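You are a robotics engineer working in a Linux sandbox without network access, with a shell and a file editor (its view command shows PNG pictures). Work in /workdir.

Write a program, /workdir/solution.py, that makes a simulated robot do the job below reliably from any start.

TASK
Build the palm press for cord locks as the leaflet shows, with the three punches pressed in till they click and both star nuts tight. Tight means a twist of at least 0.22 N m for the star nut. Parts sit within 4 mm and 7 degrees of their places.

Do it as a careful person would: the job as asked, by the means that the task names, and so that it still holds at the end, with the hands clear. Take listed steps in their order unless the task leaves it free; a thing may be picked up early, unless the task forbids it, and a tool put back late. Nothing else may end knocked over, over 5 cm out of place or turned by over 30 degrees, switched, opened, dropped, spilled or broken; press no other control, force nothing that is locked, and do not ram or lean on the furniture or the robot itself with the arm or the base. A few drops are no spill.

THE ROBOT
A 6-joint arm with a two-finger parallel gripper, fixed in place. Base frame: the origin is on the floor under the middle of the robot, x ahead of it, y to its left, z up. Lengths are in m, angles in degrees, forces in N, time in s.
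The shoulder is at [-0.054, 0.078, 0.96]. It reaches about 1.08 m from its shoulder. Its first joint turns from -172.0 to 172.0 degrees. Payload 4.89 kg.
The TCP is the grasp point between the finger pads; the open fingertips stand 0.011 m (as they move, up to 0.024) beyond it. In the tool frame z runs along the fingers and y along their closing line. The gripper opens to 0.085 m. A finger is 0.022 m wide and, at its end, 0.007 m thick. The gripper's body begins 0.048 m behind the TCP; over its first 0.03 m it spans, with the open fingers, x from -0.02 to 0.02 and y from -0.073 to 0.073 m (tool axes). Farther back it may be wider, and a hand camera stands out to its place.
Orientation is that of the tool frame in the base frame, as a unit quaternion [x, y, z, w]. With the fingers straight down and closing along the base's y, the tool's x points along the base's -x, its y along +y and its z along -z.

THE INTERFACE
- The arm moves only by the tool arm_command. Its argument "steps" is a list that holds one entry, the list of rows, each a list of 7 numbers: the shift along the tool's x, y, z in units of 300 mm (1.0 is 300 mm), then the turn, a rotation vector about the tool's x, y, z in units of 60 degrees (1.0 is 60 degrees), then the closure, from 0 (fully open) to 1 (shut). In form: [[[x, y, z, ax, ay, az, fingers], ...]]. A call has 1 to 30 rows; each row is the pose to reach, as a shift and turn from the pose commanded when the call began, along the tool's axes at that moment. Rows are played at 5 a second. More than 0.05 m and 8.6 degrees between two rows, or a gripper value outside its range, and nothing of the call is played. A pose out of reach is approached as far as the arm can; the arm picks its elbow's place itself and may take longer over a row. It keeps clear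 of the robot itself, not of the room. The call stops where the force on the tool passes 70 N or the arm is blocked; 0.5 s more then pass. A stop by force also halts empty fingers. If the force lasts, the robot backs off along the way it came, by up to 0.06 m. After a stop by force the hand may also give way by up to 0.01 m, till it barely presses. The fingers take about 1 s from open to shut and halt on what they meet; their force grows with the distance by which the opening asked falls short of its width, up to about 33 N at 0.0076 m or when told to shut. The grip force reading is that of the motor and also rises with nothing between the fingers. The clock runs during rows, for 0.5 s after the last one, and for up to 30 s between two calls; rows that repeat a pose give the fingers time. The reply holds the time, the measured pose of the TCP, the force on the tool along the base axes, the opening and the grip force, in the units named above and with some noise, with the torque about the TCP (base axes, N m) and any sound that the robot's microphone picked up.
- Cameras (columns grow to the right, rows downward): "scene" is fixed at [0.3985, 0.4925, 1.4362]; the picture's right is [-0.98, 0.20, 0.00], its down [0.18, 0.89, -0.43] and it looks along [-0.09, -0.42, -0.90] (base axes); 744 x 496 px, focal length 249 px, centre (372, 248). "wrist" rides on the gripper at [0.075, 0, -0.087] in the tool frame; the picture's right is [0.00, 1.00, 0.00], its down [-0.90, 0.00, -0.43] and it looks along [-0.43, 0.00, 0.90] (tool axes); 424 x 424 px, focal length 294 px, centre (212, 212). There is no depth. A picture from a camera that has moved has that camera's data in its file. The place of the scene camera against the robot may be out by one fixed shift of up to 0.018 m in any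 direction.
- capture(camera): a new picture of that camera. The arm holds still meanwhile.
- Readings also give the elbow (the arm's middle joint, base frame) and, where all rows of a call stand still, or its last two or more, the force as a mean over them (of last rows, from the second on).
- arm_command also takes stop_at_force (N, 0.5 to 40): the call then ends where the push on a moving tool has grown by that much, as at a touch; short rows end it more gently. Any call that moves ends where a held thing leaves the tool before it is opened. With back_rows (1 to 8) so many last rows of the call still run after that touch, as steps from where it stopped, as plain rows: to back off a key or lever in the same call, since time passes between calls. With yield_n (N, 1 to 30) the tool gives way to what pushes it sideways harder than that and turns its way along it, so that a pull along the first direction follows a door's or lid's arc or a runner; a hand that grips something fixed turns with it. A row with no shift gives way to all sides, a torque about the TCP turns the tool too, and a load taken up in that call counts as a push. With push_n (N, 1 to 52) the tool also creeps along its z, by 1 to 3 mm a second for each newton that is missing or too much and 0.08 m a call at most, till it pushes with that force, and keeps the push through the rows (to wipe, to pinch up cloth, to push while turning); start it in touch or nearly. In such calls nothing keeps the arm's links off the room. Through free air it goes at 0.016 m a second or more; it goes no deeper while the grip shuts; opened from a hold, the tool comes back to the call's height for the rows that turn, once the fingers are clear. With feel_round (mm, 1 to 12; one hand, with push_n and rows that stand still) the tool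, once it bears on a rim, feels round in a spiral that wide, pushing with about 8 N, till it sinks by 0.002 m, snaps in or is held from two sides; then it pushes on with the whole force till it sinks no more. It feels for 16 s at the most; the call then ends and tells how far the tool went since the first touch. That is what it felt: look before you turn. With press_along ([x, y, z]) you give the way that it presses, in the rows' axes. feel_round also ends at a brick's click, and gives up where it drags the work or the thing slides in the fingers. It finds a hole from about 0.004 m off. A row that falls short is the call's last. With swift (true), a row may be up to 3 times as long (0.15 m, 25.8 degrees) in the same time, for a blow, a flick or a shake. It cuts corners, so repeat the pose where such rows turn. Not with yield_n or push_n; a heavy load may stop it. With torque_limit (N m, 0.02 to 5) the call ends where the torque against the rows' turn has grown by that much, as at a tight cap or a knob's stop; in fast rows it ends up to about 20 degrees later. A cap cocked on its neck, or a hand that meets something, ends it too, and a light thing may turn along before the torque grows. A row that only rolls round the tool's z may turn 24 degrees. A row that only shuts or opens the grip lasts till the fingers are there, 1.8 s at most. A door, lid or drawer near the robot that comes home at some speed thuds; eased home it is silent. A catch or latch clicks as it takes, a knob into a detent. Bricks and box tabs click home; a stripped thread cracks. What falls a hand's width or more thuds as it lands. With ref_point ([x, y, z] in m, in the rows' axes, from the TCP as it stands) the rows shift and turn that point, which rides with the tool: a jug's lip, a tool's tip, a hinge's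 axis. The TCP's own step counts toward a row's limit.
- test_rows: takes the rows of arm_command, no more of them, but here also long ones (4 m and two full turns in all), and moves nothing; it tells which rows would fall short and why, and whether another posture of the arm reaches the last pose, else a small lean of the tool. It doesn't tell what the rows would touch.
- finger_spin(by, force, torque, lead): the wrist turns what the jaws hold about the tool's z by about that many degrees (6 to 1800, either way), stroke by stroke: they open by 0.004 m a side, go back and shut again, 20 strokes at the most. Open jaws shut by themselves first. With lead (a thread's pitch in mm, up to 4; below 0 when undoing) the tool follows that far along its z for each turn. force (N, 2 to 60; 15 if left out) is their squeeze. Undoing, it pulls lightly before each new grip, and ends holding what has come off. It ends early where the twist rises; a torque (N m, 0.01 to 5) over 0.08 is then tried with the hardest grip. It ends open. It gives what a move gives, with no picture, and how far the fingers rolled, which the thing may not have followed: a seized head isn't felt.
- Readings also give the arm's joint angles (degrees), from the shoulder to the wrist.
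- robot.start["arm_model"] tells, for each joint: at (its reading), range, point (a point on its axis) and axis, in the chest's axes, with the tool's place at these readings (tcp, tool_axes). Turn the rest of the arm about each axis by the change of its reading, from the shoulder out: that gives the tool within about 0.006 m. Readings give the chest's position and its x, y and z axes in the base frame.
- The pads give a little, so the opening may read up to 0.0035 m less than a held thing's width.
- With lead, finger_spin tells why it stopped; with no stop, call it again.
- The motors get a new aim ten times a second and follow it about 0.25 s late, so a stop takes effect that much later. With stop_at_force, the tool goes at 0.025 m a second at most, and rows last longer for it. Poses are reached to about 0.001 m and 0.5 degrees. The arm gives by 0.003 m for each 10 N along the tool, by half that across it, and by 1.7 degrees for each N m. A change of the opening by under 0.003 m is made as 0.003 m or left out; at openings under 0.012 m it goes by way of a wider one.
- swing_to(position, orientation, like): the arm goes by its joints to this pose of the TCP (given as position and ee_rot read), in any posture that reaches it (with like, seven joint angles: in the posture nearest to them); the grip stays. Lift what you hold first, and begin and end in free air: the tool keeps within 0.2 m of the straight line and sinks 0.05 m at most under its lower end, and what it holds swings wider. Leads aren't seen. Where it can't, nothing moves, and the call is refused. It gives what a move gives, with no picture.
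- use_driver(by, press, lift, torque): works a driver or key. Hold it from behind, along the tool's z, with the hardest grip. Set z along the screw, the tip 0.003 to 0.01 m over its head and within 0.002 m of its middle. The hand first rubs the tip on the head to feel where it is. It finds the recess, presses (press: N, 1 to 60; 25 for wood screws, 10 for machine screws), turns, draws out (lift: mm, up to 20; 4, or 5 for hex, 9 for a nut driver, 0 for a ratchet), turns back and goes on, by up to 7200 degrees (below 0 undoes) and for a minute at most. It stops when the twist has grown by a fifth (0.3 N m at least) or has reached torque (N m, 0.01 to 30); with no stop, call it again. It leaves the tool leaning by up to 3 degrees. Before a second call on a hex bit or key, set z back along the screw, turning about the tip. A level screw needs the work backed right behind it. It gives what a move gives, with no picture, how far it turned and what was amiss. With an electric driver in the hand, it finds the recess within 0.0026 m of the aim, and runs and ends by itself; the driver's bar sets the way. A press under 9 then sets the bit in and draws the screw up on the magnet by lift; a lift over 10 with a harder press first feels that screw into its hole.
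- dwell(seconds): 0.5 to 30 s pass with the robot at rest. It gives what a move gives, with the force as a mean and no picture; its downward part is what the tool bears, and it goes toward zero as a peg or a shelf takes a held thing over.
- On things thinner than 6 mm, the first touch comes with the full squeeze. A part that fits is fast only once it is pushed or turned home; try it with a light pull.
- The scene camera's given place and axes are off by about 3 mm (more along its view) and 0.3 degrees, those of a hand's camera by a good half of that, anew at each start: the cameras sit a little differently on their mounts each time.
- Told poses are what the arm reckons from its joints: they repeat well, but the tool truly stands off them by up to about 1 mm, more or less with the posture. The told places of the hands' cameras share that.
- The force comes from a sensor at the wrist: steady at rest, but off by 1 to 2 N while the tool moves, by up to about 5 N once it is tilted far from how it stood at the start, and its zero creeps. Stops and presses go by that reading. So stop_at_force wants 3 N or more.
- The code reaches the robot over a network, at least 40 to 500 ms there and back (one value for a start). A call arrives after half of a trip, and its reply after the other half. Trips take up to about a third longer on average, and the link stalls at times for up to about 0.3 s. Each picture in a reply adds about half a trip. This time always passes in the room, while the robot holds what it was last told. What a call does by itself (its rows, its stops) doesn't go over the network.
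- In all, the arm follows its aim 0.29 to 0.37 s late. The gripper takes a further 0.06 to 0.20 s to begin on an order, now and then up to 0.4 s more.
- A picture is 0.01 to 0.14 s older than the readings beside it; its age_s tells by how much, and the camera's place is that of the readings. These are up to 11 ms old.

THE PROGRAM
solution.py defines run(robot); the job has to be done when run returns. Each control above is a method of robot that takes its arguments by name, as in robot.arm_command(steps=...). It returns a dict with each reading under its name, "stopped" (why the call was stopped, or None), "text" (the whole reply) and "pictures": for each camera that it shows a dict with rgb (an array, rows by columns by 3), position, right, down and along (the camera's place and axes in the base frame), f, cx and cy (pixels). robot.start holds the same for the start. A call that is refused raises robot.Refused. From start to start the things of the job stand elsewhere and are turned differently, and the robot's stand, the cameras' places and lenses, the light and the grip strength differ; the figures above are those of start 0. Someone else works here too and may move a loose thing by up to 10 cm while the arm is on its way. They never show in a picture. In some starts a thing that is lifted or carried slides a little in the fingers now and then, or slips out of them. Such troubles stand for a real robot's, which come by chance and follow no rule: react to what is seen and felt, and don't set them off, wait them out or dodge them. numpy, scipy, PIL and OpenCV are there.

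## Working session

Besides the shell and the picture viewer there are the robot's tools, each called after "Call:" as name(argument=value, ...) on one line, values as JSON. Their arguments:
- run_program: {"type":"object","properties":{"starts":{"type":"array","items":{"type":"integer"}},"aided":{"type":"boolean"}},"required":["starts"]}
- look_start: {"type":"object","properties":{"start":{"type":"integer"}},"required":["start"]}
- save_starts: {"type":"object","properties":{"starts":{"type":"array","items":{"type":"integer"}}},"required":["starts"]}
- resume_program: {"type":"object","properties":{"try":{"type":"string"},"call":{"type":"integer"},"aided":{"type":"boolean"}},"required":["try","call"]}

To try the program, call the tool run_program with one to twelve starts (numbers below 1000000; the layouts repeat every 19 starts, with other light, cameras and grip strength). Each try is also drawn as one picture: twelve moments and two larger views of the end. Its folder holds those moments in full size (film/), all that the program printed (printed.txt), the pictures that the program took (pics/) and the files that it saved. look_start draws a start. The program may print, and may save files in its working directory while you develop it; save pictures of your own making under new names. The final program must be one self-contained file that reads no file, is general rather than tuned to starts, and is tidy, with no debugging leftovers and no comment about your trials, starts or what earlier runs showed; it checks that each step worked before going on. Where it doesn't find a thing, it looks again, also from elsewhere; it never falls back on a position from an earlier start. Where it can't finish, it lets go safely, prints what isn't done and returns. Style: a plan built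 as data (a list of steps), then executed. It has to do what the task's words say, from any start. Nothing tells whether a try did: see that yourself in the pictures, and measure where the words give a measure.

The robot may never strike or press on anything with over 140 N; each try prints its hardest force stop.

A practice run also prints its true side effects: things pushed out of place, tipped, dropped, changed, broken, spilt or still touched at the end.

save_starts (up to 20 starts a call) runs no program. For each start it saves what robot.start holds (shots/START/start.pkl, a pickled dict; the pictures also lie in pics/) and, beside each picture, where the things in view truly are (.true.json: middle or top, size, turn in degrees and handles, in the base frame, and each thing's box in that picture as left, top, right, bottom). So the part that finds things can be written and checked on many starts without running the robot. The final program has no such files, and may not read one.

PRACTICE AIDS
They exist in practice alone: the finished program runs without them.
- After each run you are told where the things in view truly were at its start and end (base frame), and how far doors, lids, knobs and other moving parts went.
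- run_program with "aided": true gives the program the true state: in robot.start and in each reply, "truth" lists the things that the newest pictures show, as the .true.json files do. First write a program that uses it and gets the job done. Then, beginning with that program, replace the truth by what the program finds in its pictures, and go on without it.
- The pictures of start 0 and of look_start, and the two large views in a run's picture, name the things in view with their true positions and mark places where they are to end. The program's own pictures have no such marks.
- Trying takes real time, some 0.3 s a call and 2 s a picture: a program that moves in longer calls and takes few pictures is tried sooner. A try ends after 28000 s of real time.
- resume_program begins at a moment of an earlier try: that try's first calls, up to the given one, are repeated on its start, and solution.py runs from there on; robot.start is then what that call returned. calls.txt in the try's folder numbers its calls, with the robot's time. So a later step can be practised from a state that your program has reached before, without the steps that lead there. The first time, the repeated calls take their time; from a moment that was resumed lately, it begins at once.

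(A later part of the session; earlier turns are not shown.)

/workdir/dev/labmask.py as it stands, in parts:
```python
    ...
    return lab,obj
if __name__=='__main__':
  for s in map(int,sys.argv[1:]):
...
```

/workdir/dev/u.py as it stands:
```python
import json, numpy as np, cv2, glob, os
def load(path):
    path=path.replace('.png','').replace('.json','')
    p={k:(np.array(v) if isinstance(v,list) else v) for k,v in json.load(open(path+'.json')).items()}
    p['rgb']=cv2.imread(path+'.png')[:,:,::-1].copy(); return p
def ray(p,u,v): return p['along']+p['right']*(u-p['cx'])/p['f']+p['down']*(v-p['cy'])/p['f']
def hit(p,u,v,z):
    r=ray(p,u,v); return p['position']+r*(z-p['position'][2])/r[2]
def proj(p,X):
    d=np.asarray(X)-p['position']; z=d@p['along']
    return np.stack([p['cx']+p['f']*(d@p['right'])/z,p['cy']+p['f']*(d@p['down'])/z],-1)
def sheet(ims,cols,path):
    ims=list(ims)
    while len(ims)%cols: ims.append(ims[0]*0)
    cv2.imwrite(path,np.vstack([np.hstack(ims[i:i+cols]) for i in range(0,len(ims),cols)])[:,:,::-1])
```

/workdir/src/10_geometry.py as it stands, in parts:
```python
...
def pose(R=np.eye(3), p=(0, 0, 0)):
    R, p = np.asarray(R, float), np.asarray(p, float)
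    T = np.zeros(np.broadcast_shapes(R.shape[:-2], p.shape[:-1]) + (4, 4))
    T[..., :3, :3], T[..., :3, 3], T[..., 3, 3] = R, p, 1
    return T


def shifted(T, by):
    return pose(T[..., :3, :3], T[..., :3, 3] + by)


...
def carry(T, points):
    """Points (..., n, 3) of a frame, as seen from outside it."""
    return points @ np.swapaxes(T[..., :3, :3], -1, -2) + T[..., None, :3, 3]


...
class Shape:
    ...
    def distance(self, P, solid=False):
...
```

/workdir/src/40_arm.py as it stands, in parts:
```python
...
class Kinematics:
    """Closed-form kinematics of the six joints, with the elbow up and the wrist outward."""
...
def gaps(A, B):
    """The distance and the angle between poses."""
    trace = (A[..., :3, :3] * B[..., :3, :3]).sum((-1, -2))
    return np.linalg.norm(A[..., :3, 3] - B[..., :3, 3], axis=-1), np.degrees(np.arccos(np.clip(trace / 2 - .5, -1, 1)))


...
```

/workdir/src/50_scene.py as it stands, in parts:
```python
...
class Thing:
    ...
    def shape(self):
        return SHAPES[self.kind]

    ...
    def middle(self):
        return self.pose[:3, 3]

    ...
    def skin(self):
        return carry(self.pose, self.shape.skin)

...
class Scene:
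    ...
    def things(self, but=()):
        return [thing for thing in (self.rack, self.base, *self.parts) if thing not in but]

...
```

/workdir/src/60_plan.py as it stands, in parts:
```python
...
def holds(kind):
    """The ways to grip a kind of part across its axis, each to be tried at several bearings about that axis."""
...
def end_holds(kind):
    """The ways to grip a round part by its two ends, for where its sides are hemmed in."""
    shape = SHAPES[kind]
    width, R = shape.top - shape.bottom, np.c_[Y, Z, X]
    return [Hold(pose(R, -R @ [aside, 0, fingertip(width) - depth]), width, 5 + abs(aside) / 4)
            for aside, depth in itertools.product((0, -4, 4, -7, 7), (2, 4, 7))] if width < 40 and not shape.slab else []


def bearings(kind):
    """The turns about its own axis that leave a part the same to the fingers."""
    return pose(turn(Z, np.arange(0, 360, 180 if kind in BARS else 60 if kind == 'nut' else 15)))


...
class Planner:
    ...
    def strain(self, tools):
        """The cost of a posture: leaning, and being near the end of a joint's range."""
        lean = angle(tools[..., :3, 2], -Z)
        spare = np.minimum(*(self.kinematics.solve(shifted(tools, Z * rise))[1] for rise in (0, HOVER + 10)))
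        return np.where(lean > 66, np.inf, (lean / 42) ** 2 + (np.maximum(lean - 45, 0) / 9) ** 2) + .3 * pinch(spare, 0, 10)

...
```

```bash
cd /workdir && cat src/55_find.py
```

```text
# ---------------------------------------------------------------- finding things

USUAL_TABLE = 750.
LEAST_MERIT = .22


def blobs(odds, against, points, shape):
    """The places (contrast, point, yaw) where a shape's slab, or else a disc, has most odds and least against it around."""
    step = points[1, 0, 0] - points[0, 0, 0]
    half = shape.slab[:2] if shape.slab else (shape.radius,)
    rim = 12 + max(half) / 12
    around = grid(np.zeros(3), step * np.ceil((np.linalg.norm(half) + rim) / step), step)
    yaws = np.arange(0, 180, 6. if shape.slab else 180.)
    contrast = []
    for yaw in yaws:
        local = abs(around @ turn(Z, yaw))
        gap = outside(local[..., 0] - half[0], local[..., 1] - half[1]) if shape.slab else np.hypot(
            local[..., 0], local[..., 1]) - shape.radius
        inner, outer = gap < 0, (gap > 4) & (gap < rim)
        contrast.append(cv2.filter2D(odds, -1, inner / inner.sum()) - cv2.filter2D(against, -1, outer / outer.sum()))
    best, which = np.max(contrast, 0), np.argmax(contrast, 0)
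    tops = np.argwhere((best == ndimage.maximum_filter(best, 2 * int(min(half) / step * .6) + 1)) & (best > .05))
    return sorted(((best[i, j], points[i, j], yaws[which[i, j]]) for i, j in tops), key=lambda top: -top[0])[:40]


def attitudes(kind, yaw=0):
    """Rotations that cover all the ways in which a part may lie."""
    if kind in BARS:
        angles = itertools.product(yaw + np.array([-2.4, -.8, .8, 2.4]), (-4, 0, 4), (-22, -11, 0, 11, 22, 90))
        return Rotation.from_euler('ZYX', list(angles), degrees=True).as_matrix()
    step = 11.25 if kind == 'rod' else 22.5
    tilts = np.arange(0, 91 if kind in (*REVERSIBLE, 'rod') else 181, step)
    angles = [(bearing, tilt, spin - bearing) for tilt in tilts for spin in ((0, 20, 40) if kind == 'nut' else (0,))
              for bearing in spread(0, 360, .7 * step / (np.sin(np.radians(tilt)) + 1e-3))]
    return Rotation.from_euler('ZYZ', angles, degrees=True).as_matrix()


def nearest_views(views, point, count=4):
    return sorted((view for view in views if view.shows(point)), key=lambda view: np.linalg.norm(view.eye - point))[:count]


def at_rest(shape, poses, scene, but, slack):
    """How likely (0 to 1) a part is to lie so: it must touch something, and should not be about to topple."""
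    skin = carry(poses, np.r_[shape.skin[::3], shape.creases])
    gaps = scene.distance(skin, but)
    least = gaps.min(1)
    spans = (skin - poses[:, None, :3, 3]) @ (turn(Z, np.arange(0, 360, 45)) @ X).T
    overhang = -np.where((gaps < least[:, None] + 2)[..., None], spans, -99).max(1).min(1)
    return np.interp(overhang, [1, 9], [1, .7]) / (1 + (np.maximum(abs(least) - 1, 0) / slack) ** 2)


def best_fit(kind, poses, views, scene, but=()):
    """Refines guesses at a part's pose, and gives the one that goes best with the views and rests on something."""
    shape = SHAPES[kind]
    screens = scene.screens(but)
    poses, fit = scan(shape, poses, views, screens=screens)
    poses = poses[np.argsort(-fit)[:12]]
    for reaches, keep in (((2.5, 2, 1.5), 3), ((1.5, 1, 1, 1), 1)):
        poses = refine(shape, poses, views, reaches, screens=screens)
        share, evidence, painted = judge(shape, poses, views, screens=screens)
        likely = np.minimum(1, .25 + painted) * at_rest(shape, poses, scene, but, 4 * reaches[-1])
        best = np.argsort(-evidence * likely)[:keep]
        poses, merit = poses[best], (share * likely)[best]
    if kind in REVERSIBLE and poses[0, 2, 2] < 0:
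        poses = poses @ pose(turn(X, 180))
    return Thing(kind, poses[0], merit[0])


def refit(part, views, scene):
    """The best fit of a part's kind about where the part is thought to be."""
    shape = part.shape
    turns = attitudes(part.kind, np.degrees(np.arctan2(part.pose[1, 0], part.pose[0, 0])))
    return best_fit(part.kind, pose(turns, carry(part.pose, shape.mark[None]) - turns @ shape.mark), views, scene, [part])


def overlap(a, b):
    """The share of the smaller thing's skin that lies well inside the other."""
    a, b = sorted((a, b), key=lambda thing: thing.shape.reach)
    inside = b.shape.distance(carry(inverse(b.pose), a.skin), solid=not b.shape.slab) < -1
    return max(inside.mean(), float(np.linalg.norm(a.middle - b.middle) < 7))


def find_parts(wanted, views, scene, centre, span, heights=(20,)):
    """Looks in a square of the table for the wanted numbers of parts, and adds those it finds to the scene."""
    maps = [(points, gather(views, points)) for points in (
        grid([*centre[:2], scene.table + height], span, 4) for height in (*heights, *[84] * ('rod' in wanted)))]
    found = []
    for kind, count in wanted.items():
        shape = SHAPES[kind]
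        places = []
        for points, odds in maps if kind == 'rod' else maps[:len(heights)]:
            own = odds[PAINTS.index(shape.paint)] * scene.over_table(points)
            ground = np.maximum(odds[:2].sum(0), nearest(scene.things(), points) < 8)
            against = .6 * own + .4 * (1 - np.minimum(ground, 1))
            places += blobs(own * (1 - .6 * scene.crowded(points) * (kind not in BARS)), against, points, shape)
        places = [place for place in sorted(places, key=lambda place: -place[0])
                  if all(part.distance(place[1]) > 3 for part in scene.parts if part.shape.paint == shape.paint)]
        places = places[:(2 + count + 4 * (shape.paint in ('black', 'brass'))) * (1 if kind in BARS else 2)]
        for _, point, yaw in places:
            near = nearest_views(views, point)
            if len(near) > 1:
                turns = attitudes(kind, yaw)
                found.append(best_fit(kind, pose(turns, point - turns @ shape.mark), near, scene))
                found[-1].merit *= 1 - .4 * scene.crowded(found[-1].skin).mean() * (kind not in BARS)
    wanted = dict(wanted)
    for part in sorted(found, key=lambda part: -part.merit):
        if part.merit > LEAST_MERIT and wanted[part.kind] and all(overlap(part, other) < .08 for other in scene.parts):
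            scene.parts.append(part)
            wanted[part.kind] -= 1
    return found


def find_board(views):
    """Finds the board as a patch that is not table, then the base in its middle and the rack at one end."""
    points = grid([600, 0, USUAL_TABLE + BOARD_THICKNESS], 900, 10)
    seen = np.any([view.shows(points) for view in views], 0)
    odds = np.where(seen, 1 - gather(views, points)[PAINTS.index('table')], .5)
    for _, point, yaw in blobs(odds, odds, points, SHAPES['board'])[:3]:
        ray = (point - views[0].eye) / (point - views[0].eye)[2]
        guesses = np.array([pose(turn(Z, yaw), point + ray * rise) for rise in range(-60, 61, 15)])
        level = np.diag([0, 0, 0, 1e8, 1e8, 0])
        boards = refine(SHAPES['board'], guesses, views, (30, 20, 12, 8, 5, 3), level)
        bases = refine(SHAPES['base'], boards, views, (8, 5, 3, 2), level)
        share = judge(SHAPES['base'], bases, views)[0]
        if share.max() > .3:
            base = bases[share.argmax()]
            ways = np.array([base, base @ pose(turn(Z, 180))])
            racks = refine(SHAPES['rack'], ways @ RACK_ON_BOARD, views, (6, 4, 3, 2), level + np.diag([0, 0, 99, 0, 0, 0]))
            way = judge(SHAPES['rack'], racks, views)[0].argmax()
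            return Scene(Thing('board', ways[way].copy()), Thing('rack', racks[way], built=True), Thing('base', ways[way], built=True))
```

```bash
cd /workdir && cat src/60_plan.py; cat dev/tplan.py dev/tfind.py
```

```text
# ---------------------------------------------------------------- planning moves and grasps

@dataclass(frozen=True)
class Seat:
    """How a kind of part goes in, as heights of the part's underside above the board."""
    home: float
    rims: tuple
    caught: float


RAM_TOP, BRIDGE_TOP = 77, SHOULDER + 11.6

# A part comes down past its rims to its home. Once it is caught, it slides home by itself when let go.
SEATS = {
    'cup': Seat(POCKET_FLOOR, (PLATE_TOP,), PLATE_TOP - 4.5),
    'collar': Seat(PLATE_TOP, (STUD_TOP, SHOULDER), SHOULDER - 14),
    'spring': Seat(30.2, (STUD_TOP, SHOULDER), SHOULDER - 14),
    'ram': Seat(RAM_TOP - 11.6, (STUD_TOP, SHOULDER), RAM_TOP - 6),
    'bush': Seat(RAM_TOP - 9.8, (STUD_TOP, SHOULDER, RAM_TOP), SHOULDER - 20),
    'punch': Seat(RAM_TOP - 22, (RAM_TOP,), RAM_TOP - 9),
    'bridge': Seat(SHOULDER, (STUD_TOP,), SHOULDER + 9),
    'nut': Seat(BRIDGE_TOP, (STUD_TOP,), STUD_TOP - 2.5),
    'rod': Seat(RAM_TOP + 10, (BRIDGE_TOP,), BRIDGE_TOP - 18),
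}

# Where each kind can be gripped: (width, lower end, upper end) along its axis.
GRIPS = {
    'cup': [(27.9, -10.9, 10.9)], 'collar': [(28.8, -5.2, 5.2)], 'spring': [(25, -16.8, 16.8)],
    'bush': [(27, .2, 9.6), (19.4, -9.6, .2)], 'punch': [(20, 6, 16)], 'nut': [(35, -3, 8)], 'rod': [(38, 22.5, 34)],
    'ram': [(38, -5.8, 5.8)], 'bridge': [(30, -5.8, 5.8)],
}
LYING_TILT = {'punch': 78.5, 'rod': 79.}
HOVER = 32.


@functools.lru_cache(None)
def hand_balls(opening):
    """Balls (centres, radii) in the tool frame that fill out the gripper and its camera."""
    tip, *links = finger_boxes(opening)
    sided = [(*tip, 0, 4.4)] + [(*box, r, 1.4 * r) for box, r in zip(links, (3.5, 6, 8, 9.5))]
    single = [((-56, -22, -128), (-28, 22, -82), 11, 14), ((62, -18, -120), (98, 18, -85), 11, 14),
              ((35, -10, -118), (66, 10, -96), 10, 14), ((-40, -40, -170), (40, 40, -80), 40, 12)]
    balls = []
    for count, (low, high, r, step) in enumerate(sided + single):
        lines = [np.linspace(a + r, b - r, int(np.ceil(max(b - a - 2 * r, 0) / step)) + 1) for a, b in zip(low, high)]
        for side in (1, -1) if count < len(sided) else (1,):
            balls += [(x, side * y, z, r) for x, y, z in itertools.product(*lines)]
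    balls = np.array(balls, np.float32)
    return balls[:, :3], balls[:, 3]


@dataclass
class Hold:
    """A way to grip a part: the tool's pose in the part's frame."""
    tool: np.ndarray
    width: float
    cost: float


@functools.lru_cache(None)
def holds(kind):
    """The ways to grip a kind of part across its axis, each to be tried at several bearings about that axis."""
    found = []
    slants = (0, 12, 24, 36) if kind in BARS else (0, 15, 30, 38, 45, 52, 60, 75, 90, 105, 120, 135, 150, 165, 180)
    for (width, low, high), slant in itertools.product(GRIPS[kind], sorted({*slants, *(-s for s in slants[1:-1])})):
        R = turn(Y, slant) @ DOWN
        line = np.linspace(low, high, 41)[:, None] * Z - Z * (low + high) / 2
        asides = (0, -22, 22, -45, 45) if kind in BARS else (0, -3.5, 3.5, -7, 7)
        for aside, depth in itertools.product(asides, (-10, -6, -3, 0, 1.5, 3, 5, 8, 12)):
            middle = np.array([0 if kind in BARS else aside, 0, fingertip(width) - depth])
            x, _, z = (line @ R + middle).T
            on_pad = (abs(x) < FINGER_HALF_WIDTH - .7) & (z < fingertip(width) - .7) & (z > fingertip(width) - 34)
            contact = on_pad.mean() * (high - low)
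            tool = pose(R, Z * (low + high) / 2 + X * aside * (kind in BARS) - R @ middle)
            centres, radii = hand_balls(round(width + 3))
            if contact > 3.9 and (SHAPES[kind].distance(carry(tool, centres)) - radii).min() > .9:
                cost = max(0, min(high - low, 14) - contact) ** 2 / 14 + abs(aside) / (15 if kind in BARS else 10)
                found.append(Hold(tool, width, cost + .3 * (slant > 0) + 2 * (width < GRIPS[kind][0][0])))
    return found


def end_holds(kind):
    """The ways to grip a round part by its two ends, for where its sides are hemmed in."""
    shape = SHAPES[kind]
    width, R = shape.top - shape.bottom, np.c_[Y, Z, X]
    return [Hold(pose(R, -R @ [aside, 0, fingertip(width) - depth]), width, 5 + abs(aside) / 4)
            for aside, depth in itertools.product((0, -4, 4, -7, 7), (2, 4, 7))] if width < 40 and not shape.slab else []


def bearings(kind):
    """The turns about its own axis that leave a part the same to the fingers."""
    return pose(turn(Z, np.arange(0, 360, 180 if kind in BARS else 60 if kind == 'nut' else 15)))


def pinch(gap, least, ample):
    """The cost of a narrow gap."""
    return np.where(gap < least, np.inf, 4 * (np.maximum(ample - gap, 0) / (ample - least)) ** 2)


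@dataclass
class Berth:
    """Where a part may be put: its poses, each with a cost, and how much higher it may be let go."""
    poses: np.ndarray
    costs: np.ndarray
    rises: np.ndarray
    entry: float
    most_slant: float = 62.


@dataclass
class Move:
    """How to take a part and where it is bound for."""
    cost: float
    hold: Hold
    tool: np.ndarray
    opening: float
    berth: Berth


class Planner:
    def __init__(self, scene, kinematics):
        self.scene, self.kinematics = scene, kinematics

    def gaps(self, tools, opening, but=(), load=None):
        """For each tool pose, the least gap of the hand, arm and load to the ground, to known things, to other things."""
        centres, radii = hand_balls(round(opening))
        if load is not None:
            centres, radii = np.r_[centres, load], np.r_[radii, np.zeros(len(load))]
        _, links, thickness = self.kinematics.chain(self.kinematics.solve(tools)[0])
        scene, found = self.scene, []
        for points, r in ((carry(tools, centres).astype(np.float32), radii), (links, thickness)):
            found.append([scene.ground(points, r).min(-1), nearest(scene.things(but), points, r).min(-1),
                          (scene.clutter_distance(points) - r).min(-1)])
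        return np.min(found, 0)

    def crowding(self, tools, opening, but=()):
        ground, known, other = self.gaps(tools, opening, but)
        return .4 * pinch(ground, 1, 3.5) + pinch(known, 1.2, 6) + .4 * np.maximum(12 - other, 0)

    def strain(self, tools):
        """The cost of a posture: leaning, and being near the end of a joint's range."""
        lean = angle(tools[..., :3, 2], -Z)
        spare = np.minimum(*(self.kinematics.solve(shifted(tools, Z * rise))[1] for rise in (0, HOVER + 10)))
        return np.where(lean > 66, np.inf, (lean / 42) ** 2 + (np.maximum(lean - 45, 0) / 9) ** 2) + .3 * pinch(spare, 0, 10)

    def raised(self, tool, height):
        """A pose above the tool, drawn in toward the robot as far as its reach demands."""
        inward = unit((self.kinematics.origin - tool[:3, 3]) * [1, 1, 0])
        tries = shifted(tool, Z * max(height - tool[2, 3], 0) + inward * np.arange(0, 241, 20)[:, None])
        return tries[(self.kinematics.solve(tries)[1] > -1).argmax()]

    def route(self, start, goal, opening, but=(), load=None):
        """Rows from start to goal: up, across by the joints and down, no higher than what is in the way demands."""
        best = -np.inf, None
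        for height in (0, *np.arange(max(start[2, 3], goal[2, 3]), self.scene.table + 560, 25)):
            a, b = (self.raised(end, height) for end in (start, goal))
            legs = straight(start, a, 8), self.kinematics.sweep(a, b, 14, 4), straight(b, goal, 8)
            up, across, down = (self.gaps(leg, opening, but, load).min(0) for leg in legs)
            room = min(across.min() - 14, up.min() - min(up[0] - 1, 1), down.min() - min(down[-1] - 1, 1))
            if room > best[0] + .5 or room > 0:
                best = room, (a, b)
            if room > 0:
                break
        a, b = best[1]
        rows = list(self.kinematics.sweep(a, b, 44, 7.5))
        if gaps(start, a)[0] > 1:
            rows = [*straight(start, a), a, *rows]
        return [*rows, b, *straight(b, goal, 30)] if gaps(b, goal)[0] > 1 else rows

    def viewpoint(self, target, distance, camera, here, opening, toward=Z, apart=(), facing=None, but=()):
        """A tool pose that shows the target, best from `toward`, and not from near any direction in `apart`."""
        leans = [(bearing, lean) for lean in range(0, 51, 10) for bearing in spread(0, 360, 600 / (lean + 1e-3))]
        turns = Rotation.from_euler('ZYZ', [(bearing, lean, roll - bearing) for bearing, lean in leans
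                                            for roll in range(0, 360, 20)], degrees=True).as_matrix() @ DOWN
        back = -turns @ camera[:3, :3] @ unit(Z - Y * .17)
        farther = np.array([1, 1.25, 1.55])[:, None]
        tools = pose(turns, target + (distance * farther)[..., None] * back - turns @ camera[:3, 3])
        cost = (angle(back, toward) / 14) ** 2 + sum((np.maximum(50 - angle(back, other), 0) / 8) ** 2 for other in apart)
        if facing is not None:
            cost = cost + (angle(turns[:, :, 0] * [1, 1, 0], facing) / 30) ** 2
        travel = np.linalg.norm(self.kinematics.solve(tools)[0] - self.kinematics.solve(here)[0], axis=-1)
        cost = (cost + 9 * (farther - 1) + self.strain(tools) + .3 * travel).ravel()
        tools, best = tools.reshape(-1, 4, 4), (np.inf, None)
        for batch in np.argsort(cost)[:2400].reshape(-1, 60):
            if cost[batch[0]] >= best[0]:
                break
            eyes = carry(tools[batch], camera[None, :3, 3])
            sight = target + unit(eyes - target) * np.arange(20, 160, 7)[:, None]
            hidden = nearest(self.scene.things(but), sight).min(1)
            total = cost[batch] + pinch(self.gaps(tools[batch], opening).min(0), 10, 18) + np.clip(9 - hidden, 0, 12)
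            best = min(best, (total.min(), tools[batch[total.argmin()]]), key=lambda option: option[0])
        return best[1]

    def take(self, part, hold, limit):
        """The best way (cost, tool, opening) to get a hold on a part where it lies."""
        tools = part.pose @ bearings(part.kind) @ hold.tool
        strain, best = self.strain(tools), (limit, None, None)
        for margin, extra in ((10, 0), (5, 2.5)):
            cost = strain + extra
            for rise, opening in ((0, hold.width + margin), (0, hold.width), (12, hold.width + margin),
                                  (HOVER, hold.width + margin), (70, hold.width + margin)):
                open_ = cost < best[0]
                if open_.any():
                    here = self.crowding(shifted(tools[open_], Z * rise), opening, [part])
                    cost[open_] = np.maximum(cost[open_], strain[open_] + extra + here)
            if cost.min() < best[0]:
                best = cost.min(), tools[cost.argmin()], hold.width + margin
        return best

    def leave(self, part, grip, width, berth, limit=np.inf):
        """The best way (cost, part's pose, how much higher it is let go) to put down a part held at `grip`."""
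        tools = berth.poses @ inverse(grip)
        strain = berth.costs + np.maximum(*(self.strain(shifted(tools, Z * rise)) for rise in (berth.rises[0], berth.entry)))
        strain[angle(tools[:, :3, 2], -Z) > berth.most_slant] = np.inf
        crowding, best = np.zeros(len(tools)), (limit, None, None)
        for rise in (*np.arange(berth.entry + 36, berth.rises[-1] + 6, -12), *berth.rises[::-1]):
            open_ = strain + crowding < best[0]
            if not open_.any():
                break
            for opening in (width + 8, width) if rise in berth.rises else (width + 8,):
                here = self.crowding(shifted(tools[open_], Z * rise), opening, [part])
                crowding[open_] = np.maximum(crowding[open_], here)
            cost = np.where(open_, strain + crowding + rise / 40, np.inf)
            if rise in berth.rises and cost.min() < best[0]:
                best = cost.min(), berth.poses[cost.argmin()], rise
        return best

    def move(self, part, berth, options, limit):
        """The cheapest move of a part to a berth by one of the holds, if there is any under the limit."""
        tools = np.array([hold.tool for hold in options])[:, None]
        taking = self.strain(part.pose @ bearings(part.kind) @ tools).min(1)
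        leaving = (self.strain(berth.poses @ tools) + berth.costs).min(1)
        bounds = taking + leaving + [hold.cost for hold in options]
        best = None
        for k in np.argsort(bounds):
            if bounds[k] >= limit - .3:
                break
            hold = options[k]
            cost, tool, opening = self.take(part, hold, limit - hold.cost - leaving[k])
            if tool is not None:
                rest, place, _ = self.leave(part, inverse(hold.tool), hold.width, berth, limit - hold.cost - cost)
                if place is not None:
                    limit = hold.cost + cost + rest
                    best = Move(limit, hold, tool, opening, berth)
        return best

    def seat(self, kind, home):
        """The berth of a part in the press."""
        seat = SEATS[kind]
        turns = pose(turn(Z, np.arange(0, 360, 180 if kind in BARS else 15)))
        drop = seat.caught - seat.home
        rises = np.array([drop - 1.]) if kind == 'nut' else np.linspace(0, drop - 1, int(np.clip(drop / 2.5, 2, 9)))
        return Berth(home @ turns, np.zeros(len(turns)), rises, seat.rims[0] - seat.home, 3 if kind == 'nut' else 62)

    def free_spots(self, part, count=3):
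        """Level places with room around them and well within reach, as (cost, point)."""
        scene = self.scene
        points = grid(scene.centre, 400, 20).reshape(-1, 3)
        on_board = scene.board.distance(points + Z * 4) < 0
        points[on_board, 2] += BOARD_THICKNESS
        compass = turn(Z, np.arange(0, 360, 30)) @ X
        size = min(part.shape.reach, 48)
        near, far = (points[:, None] + compass * r + Z * 8 for r in (size + 8, size + 40))
        level = abs(scene.ground(near) - 8).max(1) < 1
        level &= scene.over_table(far).all(1) & (scene.clutter_distance(far).min(1) > 20)
        things = scene.things([part])
        level &= (nearest(things, near).min(1) > 8) & (nearest(things, points + Z * 8) > 15)
        radius = np.linalg.norm((points - self.kinematics.origin)[:, :2], axis=1)
        cost = (abs(radius - 620) / 160) ** 2 + (20 - nearest(things, far).mean(1)) / 3 + .7 * ~on_board
        cost += np.maximum(220 - np.linalg.norm(points - scene.centre, axis=1), 0) / 60
        cost = np.where(level, cost + np.linalg.norm(points - part.middle, axis=1) / 500, np.inf)
        spots = []
        while len(spots) < count and np.isfinite(cost.min()):
            spots.append((cost.min(), points[cost.argmin()]))
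            cost[np.linalg.norm(points - spots[-1][1], axis=1) < 70] = np.inf
        return spots

    def rest(self, part, lying):
        """A berth on free ground, where the part stands as it is built in, or lies with its top toward the robot."""
        kind, poses, costs = part.kind, [], []
        for (cost, spot), yaw in itertools.product(self.free_spots(part), range(0, 360, 30)):
            outward = unit((spot - self.kinematics.origin) * [1, 1, 0])
            for roll in range(0, 360, 60 if kind == 'nut' else 30) if lying else (0,):
                R = turn(Z, yaw) @ turn(Y, LYING_TILT.get(kind, 90) * lying) @ turn(Z, roll)
                if not lying or angle(R[:, 2], -outward) < 100:
                    poses.append(pose(R, spot - Z * (part.shape.creases @ R[2]).min()))
                    costs.append(.3 * cost + lying * (angle(R[:, 2], -outward) / 70) ** 2)
        return Berth(np.array(poses), np.array(costs), np.array([0., 1.5]), 0) if poses else None

    def plan(self, part, home):
        """The best next move for a part: straight into the press, or to where it can be gripped afresh."""
        kind = part.kind
        best = self.move(part, self.seat(kind, home), holds(kind), 30)
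        detours = [(False, 7)] * (kind not in LYING_TILT) + [(True, 11)] * (kind not in BARS)
        for lying, extra in detours:
            limit = best.cost - extra if best else 40
            berth = self.rest(part, lying) if limit > 1 else None
            move = berth and self.move(part, berth, holds(kind) + end_holds(kind) * lying, limit)
            if move:
                best = move
                best.cost += extra
        return best
from lib import *
kin=Kinematics(pickle.load(open('../shots/3/start.pkl','rb')))
AT={'cup':(0,-40,40),'collar':(-78,78),'spring':(-78,78),'ram':(0,),'bush':(-78,78),'punch':(0,-40,40),'bridge':(0,),'nut':(-78,78),'rod':(0,)}
for s in map(int,sys.argv[1:]):
    sc=pickle.load(open(f'scene{s}.pkl','rb')); lab,_=pickle.load(open(f'lab{s}.pkl','rb')); pl=Planner(sc,kin); out=[]; t0=time.time()
    for k,T in lab[2:]:
        p=min((p for p in sc.parts if p.kind==k),key=lambda p:np.linalg.norm(p.middle-T[:3,3])); p.pose=T
    for p in sc.parts:
        g=sc.distance(carry(p.pose,np.r_[p.shape.skin,p.shape.creases]),[p]).min(); p.pose=shifted(p.pose,-Z*g*(abs(g)<3))
    for k,ats in AT.items():
        for at in ats:
            p=[p for p in sc.parts if p.kind==k and not p.built][0]; home=sc.base.pose@pose(p=[at,0,SEATS[k].home-SHAPES[k].bottom]); txt=f'{k}{angle(p.axis,Z):.0f}'; note=False
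            for n in range(4):
                t=time.time(); m=pl.plan(p,home)
                if m is None: txt+=' NONE'; note=True; break
                c,place,rise=pl.leave(p,inverse(m.hold.tool),m.hold.width,m.berth); seat=m.berth.entry>0
                txt+=f' {"S" if seat else "P%.0f"%angle(place[:3,2],Z)} c{m.cost:.0f} l{angle(m.tool[:3,2],-Z):.0f}/{angle((place@m.hold.tool)[:3,2],-Z):.0f}'+(f' r{rise:.0f}' if s==34 else '')+(' narrow' if m.opening-m.hold.width<6 else '')+(f' {time.time()-t:.0f}s' if time.time()-t>4 else ''); p.pose=place
                note|=m.cost>7 or not seat or s==34
                if seat: break
            p.pose=home; p.built=True
            if note: out.append(txt)
    print(s%19,f'{time.time()-t0:.0f}s','; '.join(out),flush=True)
from lib import *
def level_(scene,views,mount):
    calibrate([(t.shape,t.pose) for t in (scene.base,scene.rack)],views,mount,(5,4,3,2,1.5,1))
    B=scene.base.pose; scene.board.pose=pose(swing(B[:3,2],Z)@B[:3,:3],B[:3,3])
for s in map(int,sys.argv[1:]):
    t0=time.time(); views,truth,mount=dataset(s); lab,m0=pickle.load(open(f'lab{s}.pkl','rb'))
    scene=find_board(views[:1]+views[-1:]); e0=scene.base.middle-lab[0][1][:3,3]; t1=time.time()
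    views=views[:9]; level_(scene,views[1:],mount); scene.carve(views); t2=time.time()
    found=find_parts(KIT,views,scene,scene.centre,520); calibrate([(t.shape,t.pose) for t in scene.things() if t.merit>.5],views[1:],mount,(2,1.5,1,1))
    for p in scene.parts:
        vs=nearest_views(views,p.middle)
        if len(vs)>1: q=refit(p,vs,scene); p.pose,p.merit=q.pose,q.merit
    scene.carve(views); t3=time.time(); out=[]; used=[]
    for k,T in lab[2:]:
        c=[p for p in scene.parts if p.kind==k and np.linalg.norm(p.middle-T[:3,3])<12]
        if not c: out.append(f'MISS {k} t{angle(T[:3,2],Z):.0f} {T[:3,3].round()} '+str([(p.kind,round(float(p.merit),2)) for p in found if np.linalg.norm(p.middle-T[:3,3])<15])); continue
        p=c[0]; used.append(p); a=angle(p.axis,T[:3,2]); a=min(a,180-a) if k in REVERSIBLE else a; d=np.linalg.norm(p.middle-T[:3,3])
        if d>3 or a>9 or p.merit<.4: out.append(f'{k} t{angle(T[:3,2],Z):.0f} d{d:.1f} a{a:.0f} m{p.merit:.2f}')
    out+=[f'+{p.kind} m{p.merit:.2f}' for p in scene.parts if p not in used and (p.kind!='nut' or p.merit<.4)]
    false=max([(p.merit,p.kind) for p in found if all(np.linalg.norm(p.middle-q.middle)>22 for q in scene.parts)]+[(0,'')])
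    print(s,f'{t1-t0:.0f}+{t2-t1:.0f}+{t3-t2:.0f}s',len(scene.parts),'e0',e0.round(),'dm',(mount[:3,3]-m0[:3,3]).round(1),f'false {false[0]:.2f} {false[1]}','; '.join(out),flush=True)
    pickle.dump(scene,open(f'scene{s}.pkl','wb'))
```

```bash
cd /workdir && cat dev/lib.py dev/rig.py dev/t2.py dev/t4.py; ls dev runs view | head -150
```

```text
import glob, pickle, json, sys, time, os
for _f in sorted(glob.glob('/workdir/src/*.py')): exec(compile(open(_f).read(),_f,'exec'))
sys.path.insert(0,'/workdir/dev')
from u import load, sheet
np.set_printoptions(suppress=True,precision=2,linewidth=170)
NAME={'nest cup':'cup','stop collar':'collar','die spring':'spring','guide bush':'bush','punch':'punch','star nut':'nut','red ram bar':'ram','blue bridge':'bridge','push rod':'rod','press base':'base'}
BASE={0:(680,300),1:(780,300),2:(630,300),3:(730,200),4:(630,250),5:(680,250),6:(680,300),7:(730,200),8:(680,300),9:(630,250),10:(630,250),11:(580,300),12:(680,250),13:(730,300),14:(730,300),15:(580,250),16:(730,200),17:(630,300),18:(730,250)}
def dataset(s,mount=None):
    d=sorted(glob.glob(f'/workdir/runs/00[7-9]_start{s}'))[-1]; log=pickle.load(open(d+'/log.pkl','rb'))
    f=[x for x in sorted(glob.glob(d+'/pics/*wrist.png')) if '/000_' not in x]; truth={}; views=[]; cam=Camera(); cam.mount=mount=np.eye(4) if mount is None else mount
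    for l,x in zip(log,f):
        r=l['reading']; views.append(View(load(x),pose(Rotation.from_quat(r['ee_rot']).as_matrix(),np.array(r['position'])*1000),r['opening']*1000,cam))
        for t in l['truth']: truth[(t['name'],tuple(t['centre']))]=t
    return views,list(truth.values()),mount
def overlay(v,things,P=None,h=40,s=320,held=False):
    u0,v0=v.project(np.array(P,float)) if P is not None else (212,212); k=s/(2*h)
    im=cv2.warpAffine(255*(v.image/255)**(1/.7),np.array([[1/k,0,u0-h],[0,1/k,v0-h]]),(s,s),flags=cv2.INTER_CUBIC|cv2.WARP_INVERSE_MAP).clip(0,255).astype(np.uint8)
    for kd,T in things:
        g=Sighting(SHAPES[kd],T[None],v,held=held)
        for a in (v.project(carry(T,g.points[0][g.shown[0]]))-[u0-h,v0-h])*k:
            if abs(a).max()<2000: cv2.circle(im,(int(a[0]*4),int(a[1]*4)),3,(255,0,255),-1,16,2)
    return im

PAL=np.array([(200,160,110),(40,90,70),(120,140,170),(255,255,255),(255,230,0),(0,255,0),(255,130,0),(0,0,0),(255,0,255),(255,0,0),(0,60,255)],np.uint8)
def plain(v): return (255*(v.image/255)**(1/.7)).clip(0,255).astype(np.uint8)
def painted(v): return PAL[v.paint.argmax(0)]//(2-v.past_hand[...,None])

np.set_printoptions(suppress=True,precision=1,linewidth=170)
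B=np.array([580,250,748.8])
class Rig:
    def __init__(s,robot): s.r=robot; s.a=Arm(robot)
    def show(s,tag,text=False):
        a=s.a; r=a.reading; print(tag,a.tool[:3,3],'F',a.force,'T',r['wrist_torque'],'w',round(a.opening,1),r['gripper_force'],r['stopped'],[l for l in r['text'].split('\n') if not l.startswith(('time','position','ee_rot','contact_f','mean f','wrist_t','opening','gripper_f','joint','elbow','chest','stopped'))])
    def go(s,T,h=1000):
        a=s.a; k=a.kinematics; up=a.aim.copy(); up[2,3]=max(h,up[2,3]); a.line(up); over=T.copy(); over[2,3]=max(h,T[2,3])
        q0,q1=k.solve(up)[0],k.solve(over)[0]; assert k.solve(over)[1]>0 and k.solve(T)[1]>0
        for n in range(1,99):
            P=k.chain(q0+(q1-q0)*np.linspace(0,1,n+1)[:,None])[0]; P[:,2,3]=np.linspace(up[2,3],over[2,3],n+1); d,g=gaps(P[1:],P[:-1])
            if d.max()<45 and g.max()<8: break
        a.play([*P[1:-1],over,*straight(over,T),T])
    def pick(s,T,w):
        a=s.a; a.closure=1-(w+12)/85; s.go(shifted(T,Z*30)); a.line(T,stop_at_force=6); s.show(' down'); a.open_to(0,5); s.show(' grip'); a.line(shifted(T,Z*20),rest=2); s.show(' lift')
    def lower(s,T,tag):
        s.a.line(T,stride=4,stop_at_force=4); s.show(' '+tag); return s.a.reading['stopped']
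    def feel(s,n=10,r=3):
        s.a.play([s.a.aim]*3,push_n=n,feel_round=r,press_along=list(-s.a.aim[2,:3])); s.show(' feel')
    def drop(s,w):
        s.a.open_to(w+8,4); s.show(' open'); s.a.line(shifted(s.a.aim,Z*30))
def tool(p,yaw=0,tilt=0,depth=0,w=30):
    R=turn(Z,yaw)@turn(Y,tilt)@DOWN; return pose(R,np.array(p,float)-R[:,2]*(fingertip(w)-depth))

np.set_printoptions(suppress=True,precision=1,linewidth=170)
B=np.array([580,250,748.8])
class Rig:
    def __init__(s,robot): s.r=robot; s.a=Arm(robot)
    def show(s,tag,text=False):
        a=s.a; r=a.reading; print(tag,a.tool[:3,3],'F',a.force,'T',r['wrist_torque'],'w',round(a.opening,1),r['gripper_force'],r['stopped'],[l for l in r['text'].split('\n') if not l.startswith(('time','position','ee_rot','contact_f','mean f','wrist_t','opening','gripper_f','joint','elbow','chest','stopped'))])
    def go(s,T,h=1000):
        a=s.a; k=a.kinematics; up=a.aim.copy(); up[2,3]=max(h,up[2,3]); a.line(up); over=T.copy(); over[2,3]=max(h,T[2,3])
        q0,q1=k.solve(up)[0],k.solve(over)[0]; assert k.solve(over)[1]>0 and k.solve(T)[1]>0
        for n in range(1,99):
            P=k.chain(q0+(q1-q0)*np.linspace(0,1,n+1)[:,None])[0]; P[:,2,3]=np.linspace(up[2,3],over[2,3],n+1); d,g=gaps(P[1:],P[:-1])
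            if d.max()<45 and g.max()<8: break
        a.play([*P[1:-1],over,*straight(over,T),T])
    def pick(s,T,w):
        a=s.a; a.closure=1-(w+12)/85; s.go(shifted(T,Z*30)); a.line(T,stop_at_force=6); s.show(' down'); a.open_to(0,5); s.show(' grip'); a.line(shifted(T,Z*20),rest=2); s.show(' lift')
    def lower(s,T,tag):
        s.a.line(T,stride=4,stop_at_force=4); s.show(' '+tag); return s.a.reading['stopped']
    def feel(s,n=10,r=3):
        s.a.play([s.a.aim]*3,push_n=n,feel_round=r,press_along=list(-s.a.aim[2,:3])); s.show(' feel')
    def drop(s,w):
        s.a.open_to(w+8,4); s.show(' open'); s.a.line(shifted(s.a.aim,Z*30))
def tool(p,yaw=0,tilt=0,depth=0,w=30):
    R=turn(Z,yaw)@turn(Y,tilt)@DOWN; return pose(R,np.array(p,float)-R[:,2]*(fingertip(w)-depth))
def run(robot):
    g=Rig(robot); a=g.a
    for p,dy,off in (([548,532],40,0),([460,462],-40,1.2),([700,447],0,2.5)):
        print('cup',off); g.pick(tool([*p,762],90),28)
        T=tool(B+[off,dy,POCKET_FLOOR+13.2],90); g.go(shifted(T,Z*14))
        if g.lower(shifted(T,-Z*3),'lower') and a.tool[2,3]>T[2,3]+3: g.feel()
        print(' goal',T[:3,3]); g.drop(28)
    for p,dy,off in (([480,522],78,0),([544,475],-78,1.5)):
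        print('collar',off); g.pick(tool([*p,751.5],90),29)
        T=tool(B+[off,dy,80],0); g.go(shifted(T,Z*70))
        if g.lower(T,'lower'): g.feel(); g.lower(pose(T[:3,:3],[*a.aim[:2,3],T[2,3]]),'on')
        g.drop(29)
    robot.capture(camera='wrist')
    for p,dy,off in (([600,431],78,0),([521,583],-78,1.)):
        print('spring',off); g.pick(tool([*p,772],0),24)
        T=tool(B+[off,dy,80],0); g.go(shifted(T,Z*95))
        if g.lower(T,'lower'): g.feel()
        g.drop(24)
    print('ram'); g.pick(tool([448,329,751.5],91),38)
    T=tool(B+[0,0,66],90,w=38); g.go(shifted(T,Z*90)); g.lower(T,'lower'); g.drop(38)
    print('bush'); g.pick(tool([531,14,760],0),27)
    T=tool(B+[0,-78,77],0); g.go(shifted(T,Z*85))
    if g.lower(T,'lower') and a.tool[2,3]>T[2,3]+20: g.feel(); g.lower(pose(T[:3,:3],[*a.aim[:2,3],T[2,3]]),'on')
    g.drop(27); g.go(tool(B+[0,0,170],0,-10)); robot.capture(camera='wrist')
def run(robot):
    g=Rig(robot); a=g.a; a.closure=1-51/85
    for i in range(3):
        a.note(robot.finger_spin(by=1800,force=15,torque=.3,lead=1.25)); g.show(' spin'); print({k:v for k,v in a.reading.items() if k in('stopped','heard','fingers rolled','strokes')},list(a.reading))
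        if a.reading['stopped']: break
    robot.capture(camera='wrist'); a.line(shifted(a.aim,Z*30))
    print('rod'); g.pick(tool([604,-53,816],0,w=38),38); robot.capture(camera='wrist')
    T=tool([580,249.5,816+87],0,w=38); g.go(shifted(T,Z*55),1010); robot.capture(camera='wrist')
    if g.lower(shifted(T,-Z*3),'lower') and a.tool[2,3]>T[2,3]+10: g.feel(6)
    g.drop(38); robot.capture(camera='wrist')
    a.closure=1; a.line(tool([581.5,250,930],0,w=0),rest=4); g.lower(shifted(a.aim,-Z*20),'touch')
    for f in (20,35,50):
        a.play([a.aim]*10,push_n=f); g.show(f' push {f}')
    a.line(shifted(a.aim,Z*15),rest=2); g.show(' back')
    a.line(shifted(a.aim,Z*25),rest=2); g.show(' back')
    g.go(tool(B+[-70,0,170],0,-35)); robot.capture(camera='wrist')
dev:
collect1.py
colour.pkl
colour.py
dbg.py
dbg2.py
fit22.pkl
fit29.pkl
fit31.pkl
fit33.pkl
gmm.py
k0.py
lab19.pkl
lab20.pkl
lab21.pkl
lab22.pkl
lab23.pkl
lab24.pkl
lab25.pkl
lab26.pkl
lab27.pkl
lab28.pkl
lab29.pkl
lab30.pkl
lab31.pkl
lab32.pkl
lab33.pkl
lab34.pkl
lab35.pkl
lab36.pkl
lab37.pkl
label.py
labmask.py
lay.py
lib.py
lib0.py
measure.py
o1.txt
o2.txt
resid.py
rig.py
scene19.pkl
scene20.pkl
scene21.pkl
scene22.pkl
scene23.pkl
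scene24.pkl
scene25.pkl
scene26.pkl
scene27.pkl
scene28.pkl
scene29.pkl
scene30.pkl
scene31.pkl
scene32.pkl
scene33.pkl
scene34.pkl
scene35.pkl
scene36.pkl
scene37.pkl
t1.py
t2.py
t3.py
t4.py
tfind.py
tplan.py
u.py

runs:
002_start1
003_start10
004_start10
005_start10
006_start19
006_start20
007_start19
007_start20
008_start21
008_start22
008_start23
008_start24
008_start25
008_start26
008_start27
008_start28
008_start29
009_start30
009_start31
009_start32
009_start33
009_start34
009_start35
009_start36
009_start37
010_start15
011_start15
012_start15
013_start15

view:
a.png
b.png
m0.png
m1.png
m2.png
m3.png
```

View /workdir/start0/pics/000_scene.png

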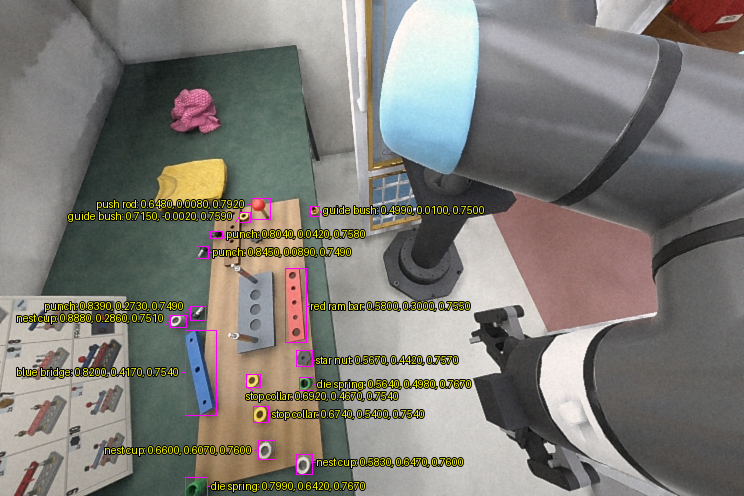

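```bash
cd /workdir/dev && export OMP_NUM_THREADS=1 OPENBLAS_NUM_THREADS=1 && (timeout 570 python3 tplan.py 19 20 21 22 23 24 25 26 27 > o1.txt 2>&1 & timeout 570 python3 tplan.py 28 29 30 31 32 33 34 35 36 37 > o2.txt 2>&1; wait); cat o1.txt o2.txt
```

```text
0 44s bush178 P90 c22 l28/60 S c3 l38/52
1 34s punch76 NONE
2 48s bush174 NONE; punch79 S c7 l19/60 4s; punch79 S c10 l43/38 narrow 6s; punch76 NONE
3 55s punch79 S c7 l27/52; punch79 P78 c13 l11/11 6s S c6 l42/38 4s; punch79 P78 c12 l15/3 S c6 l19/60 4s
4 55s punch79 P78 c12 l15/3 8s S c3 l33/45; punch79 S c7 l19/60 5s; bridge22 S c17 l31/24 narrow
5 53s punch79 S c8 l23/60 6s
6 48s punch79 P78 c13 l11/11 6s S c3 l33/45; punch76 P78 c11 l2/3 S c3 l33/45
7 43s bush179 NONE; punch78 NONE; punch79 S c11 l31/52 6s
8 49s punch80 S c12 l37/45 6s; punch79 NONE
9 50s cup90 S c9 l52/38 11s
10 63s cup89 P90 c11 l15/0 S c9 l52/38 10s; punch79 P78 c25 l11/12 narrow 12s S c3 l40/38; punch77 P78 c12 l13/11 4s S c3 l40/38
11 43s punch78 S c7 l18/60 4s
12 43s bush179 NONE; rod82 S c8 l22/60
13 40s punch79 P78 c12 l11/11 S c3 l40/38; punch78 S c7 l22/60 4s
14 44s punch79 P78 c12 l4/3 S c3 l40/38; punch79 S c10 l43/38 narrow 5s
15 50s cup1 S c1 l1/0 r2; cup1 S c2 l1/0 r2; cup1 S c2 l1/0 r2; collar1 S c3 l1/0 r64; collar2 S c3 l2/0 r64; spring0 S c1 l0/0 r37 8s; spring2 S c1 l2/0 r37 8s; ram2 S c1 l2/0 r0; bush1 S c0 l1/0 r11; bush89 NONE; punch78 S c6 l30/52 r12 5s; punch78 NONE; punch78 NONE; bridge4 S c0 l4/0 r0; nut0 S c0 l0/0 r8; nut2 S c0 l2/0 r8; rod0 S c1 l0/0 r0
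16 43s cup88 NONE; punch79 S c9 l22/60; nut1 NONE
17 46s bush179 P90 c22 l29/60 S c3 l45/45; punch78 S c11 l29/52 6s; punch104 P78 c12 l13/26 S c3 l40/38
18 44s punch76 S c7 l21/60
```

```bash
cd /workdir/dev && cat > why.py <<'E'
from lib import *
kin=Kinematics(pickle.load(open('../shots/3/start.pkl','rb')))
def scene_of(s):
    sc=pickle.load(open(f'scene{s}.pkl','rb')); lab,_=pickle.load(open(f'lab{s}.pkl','rb'))
    for k,T in lab[2:]:
        p=min((p for p in sc.parts if p.kind==k),key=lambda p:np.linalg.norm(p.middle-T[:3,3])); p.pose=T
    for p in sc.parts:
        g=sc.distance(carry(p.pose,np.r_[p.shape.skin,p.shape.creases]),[p]).min(); p.pose=shifted(p.pose,-Z*g*(abs(g)<3))
    return sc
if __name__=='__main__':
  for arg in sys.argv[1:]:
    s,kind=arg.split(':'); sc=scene_of(int(s)); pl=Planner(sc,kin)
    order=['cup','collar','spring','ram','bush','punch','bridge','nut','rod']
    sc.parts=[p for p in sc.parts if order.index(p.kind)>=order.index(kind)]
    for p in sc.parts:
        if p.kind!=kind: continue
        near=[(t.kind,round(float(t.distance(p.skin.astype(np.float32)).min()),1)) for t in [sc.board,*sc.things([p])]]
        best=[]
        for h in holds(kind)+end_holds(kind):
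            tools=p.pose@bearings(kind)@h.tool; st=pl.strain(tools); ok=np.isfinite(st)
            if ok.any() and st.min()<3:
                ok=st<st.min()+1.5
                g=np.minimum(pl.gaps(tools[ok],h.width+5,[p]),pl.gaps(tools[ok],h.width,[p])); k=g[:2].min(0).argmax(); best.append((round(float(g[:2,k].min()),1),g[:,k].round(1).tolist(),round(h.width),round(float(st[ok][k]),1)))
        print(arg,int(s)%19,p.middle-sc.base.middle,p.middle[:2].round(),'axis',p.axis,[n for n in near if n[1]<15],sorted(best,reverse=True)[:1])
E
export OMP_NUM_THREADS=1 OPENBLAS_NUM_THREADS=1; python3 why.py 20:punch 21:bush 21:punch 26:bush 26:punch 27:punch 31:bush 34:bush 34:punch 35:cup 35:nut
```

```text
20:punch 1 [  69.74 -269.28   17.71] [850.  30.] axis [ 0.03 -0.04  1.  ] [('board', 1.5), ('rack', -0.7)] [(12.3, [20.0, 12.3, 71.5], 20, 0.0)]
20:punch 1 [181.04  39.36  -0.5 ] [961. 339.] axis [ 0.94 -0.25  0.23] [] [(7.3, [7.3, 12.8, 97.2], 20, 0.5)]
20:punch 1 [125.68  41.33   8.67] [906. 341.] axis [-0.67  0.72  0.19] [('board', 0.2)] [(8.5, [8.5, 20.0, 136.8], 20, 0.2)]
21:bush 2 [ -78.93 -225.63    9.72] [553.  75.] axis [0.07 0.03 1.  ] [('board', 0.1)] [(14.7, [14.7, 20.0, 193.0], 27, 0.0)]
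21:bush 2 [-184.16 -257.15    1.59] [447.  43.] axis [ 0.1  -0.02 -0.99] [] [(15.1, [15.1, 20.0, 275.0], 19, 0.0)]
21:punch 2 [ 172.65 -109.39   -0.82] [804. 191.] axis [ 0.81 -0.56  0.2 ] [] [(8.6, [8.6, 20.0, 62.5], 20, 0.0)]
21:punch 2 [ 116.89 -200.31    8.04] [748. 100.] axis [-0.43  0.88  0.19] [('board', 0.2), ('rack', 11.4)] [(2.6, [3.8, 2.6, 52.0], 20, 0.1)]
21:punch 2 [ 110.54 -151.55    8.12] [742. 149.] axis [-0.91  0.34  0.24] [('board', 0.8), ('rack', 2.2)] [(1.5, [2.6, 1.5, -36.0], 20, 1.2)]
26:bush 7 [ -11.79 -158.14   10.47] [718.  43.] axis [-0.01  0.01  1.  ] [('board', 0.0)] [(14.6, [14.6, 20.0, 196.4], 27, 0.0)]
26:bush 7 [ -51.69 -388.79    1.75] [ 678. -188.] axis [-0.01 -0.02 -1.  ] [] [(14.4, [14.4, 20.0, 95.3], 19, 0.0)]
26:punch 7 [172.75 -70.21   0.25] [903. 130.] axis [ 0.36 -0.9   0.23] [] [(8.7, [8.7, 16.9, 83.8], 20, 0.0)]
26:punch 7 [ 175.63 -117.08    0.32] [905.  84.] axis [ 0.93 -0.3   0.22] [] [(8.8, [8.8, 10.1, 60.9], 20, 0.0)]
26:punch 7 [ 111.85 -220.39    9.34] [842. -20.] axis [-0.97  0.17  0.19] [('board', 0.2), ('rack', 3.5)] [(3.6, [8.3, 3.6, 99.6], 20, 0.0)]
27:punch 8 [ 97.63 -46.4    9.13] [777. 253.] axis [-0.1  -0.98  0.16] [('board', 0.2)] [(8.5, [8.5, 20.0, 87.7], 20, 0.0)]
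27:punch 8 [197.65  10.08   0.23] [877. 310.] axis [ 0.18 -0.97  0.17] [] [(8.8, [8.8, 20.0, -21.5], 20, 0.0)]
27:punch 8 [  67.47 -126.62    8.89] [747. 173.] axis [0.98 0.04 0.19] [('board', 0.2), ('rack', 8.8), ('bridge', 13.4)] [(1.9, [1.9, 3.6, 151.4], 32, 0.1)]
31:bush 12 [ -30.42 -269.04    8.91] [649. -19.] axis [-0.01 -0.03  1.  ] [('board', 0.0)] [(14.6, [14.6, 20.0, 128.0], 27, 0.0)]
31:bush 12 [-181.46 -226.88   -0.03] [498.  23.] axis [-0.01  0.   -1.  ] [] [(14.4, [14.4, 20.0, 286.9], 19, 0.0)]
34:bush 15 [ -49.32 -236.09    9.95] [530.  14.] axis [0.02 0.01 1.  ] [('board', 0.0)] [(14.5, [14.5, 18.8, 177.3], 27, 0.0)]
34:bush 15 [-159.81 -167.47    4.77] [420.  82.] axis [-1.    0.02  0.02] [] [(11.9, [11.9, 20.0, 312.9], 27, 0.0)]
34:punch 15 [ 175.27 -279.4    -0.15] [755. -30.] axis [-0.53 -0.82  0.2 ] [] [(8.8, [8.8, 20.0, 30.4], 20, 0.0)]
34:punch 15 [ 114.05 -258.7     8.6 ] [694.  -9.] axis [-0.27 -0.94  0.21] [('board', 0.3), ('rack', 10.3)] [(1.6, [2.5, 1.6, 60.0], 20, 1.1)]
34:punch 15 [ 105.6  -195.25    8.64] [685.  55.] axis [-0.17  0.97  0.2 ] [('board', 0.3), ('rack', 3.2)] [(1.7, [1.7, 7.1, 72.2], 32, 0.1)]
35:cup 16 [  4.27 210.92  12.09] [734. 411.] axis [ 0.01 -0.    1.  ] [('board', 0.0)] [(16.8, [16.8, 19.7, 197.0], 28, 0.0)]
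35:cup 16 [  3.44 379.31   6.56] [733. 579.] axis [-0.01  1.    0.04] [] [(12.1, [12.1, 18.7, 47.5], 28, 0.0)]
35:cup 16 [101.19 285.94  12.26] [831. 486.] axis [-0.01 -0.02  1.  ] [('board', 0.0)] [(17.1, [17.1, 20.0, 121.0], 28, 0.6)]
35:nut 16 [ -72.83 -321.67    9.28] [ 657. -122.] axis [-0.01  0.02  1.  ] [('board', 0.0)] [(10.2, [10.2, 20.0, 142.6], 35, 0.0)]
35:nut 16 [  22.23 -140.86    9.2 ] [752.  59.] axis [0.   0.01 1.  ] [('board', 0.0), ('rack', 11.4)] [(9.3, [9.3, 9.4, 137.7], 35, 0.1)]
```

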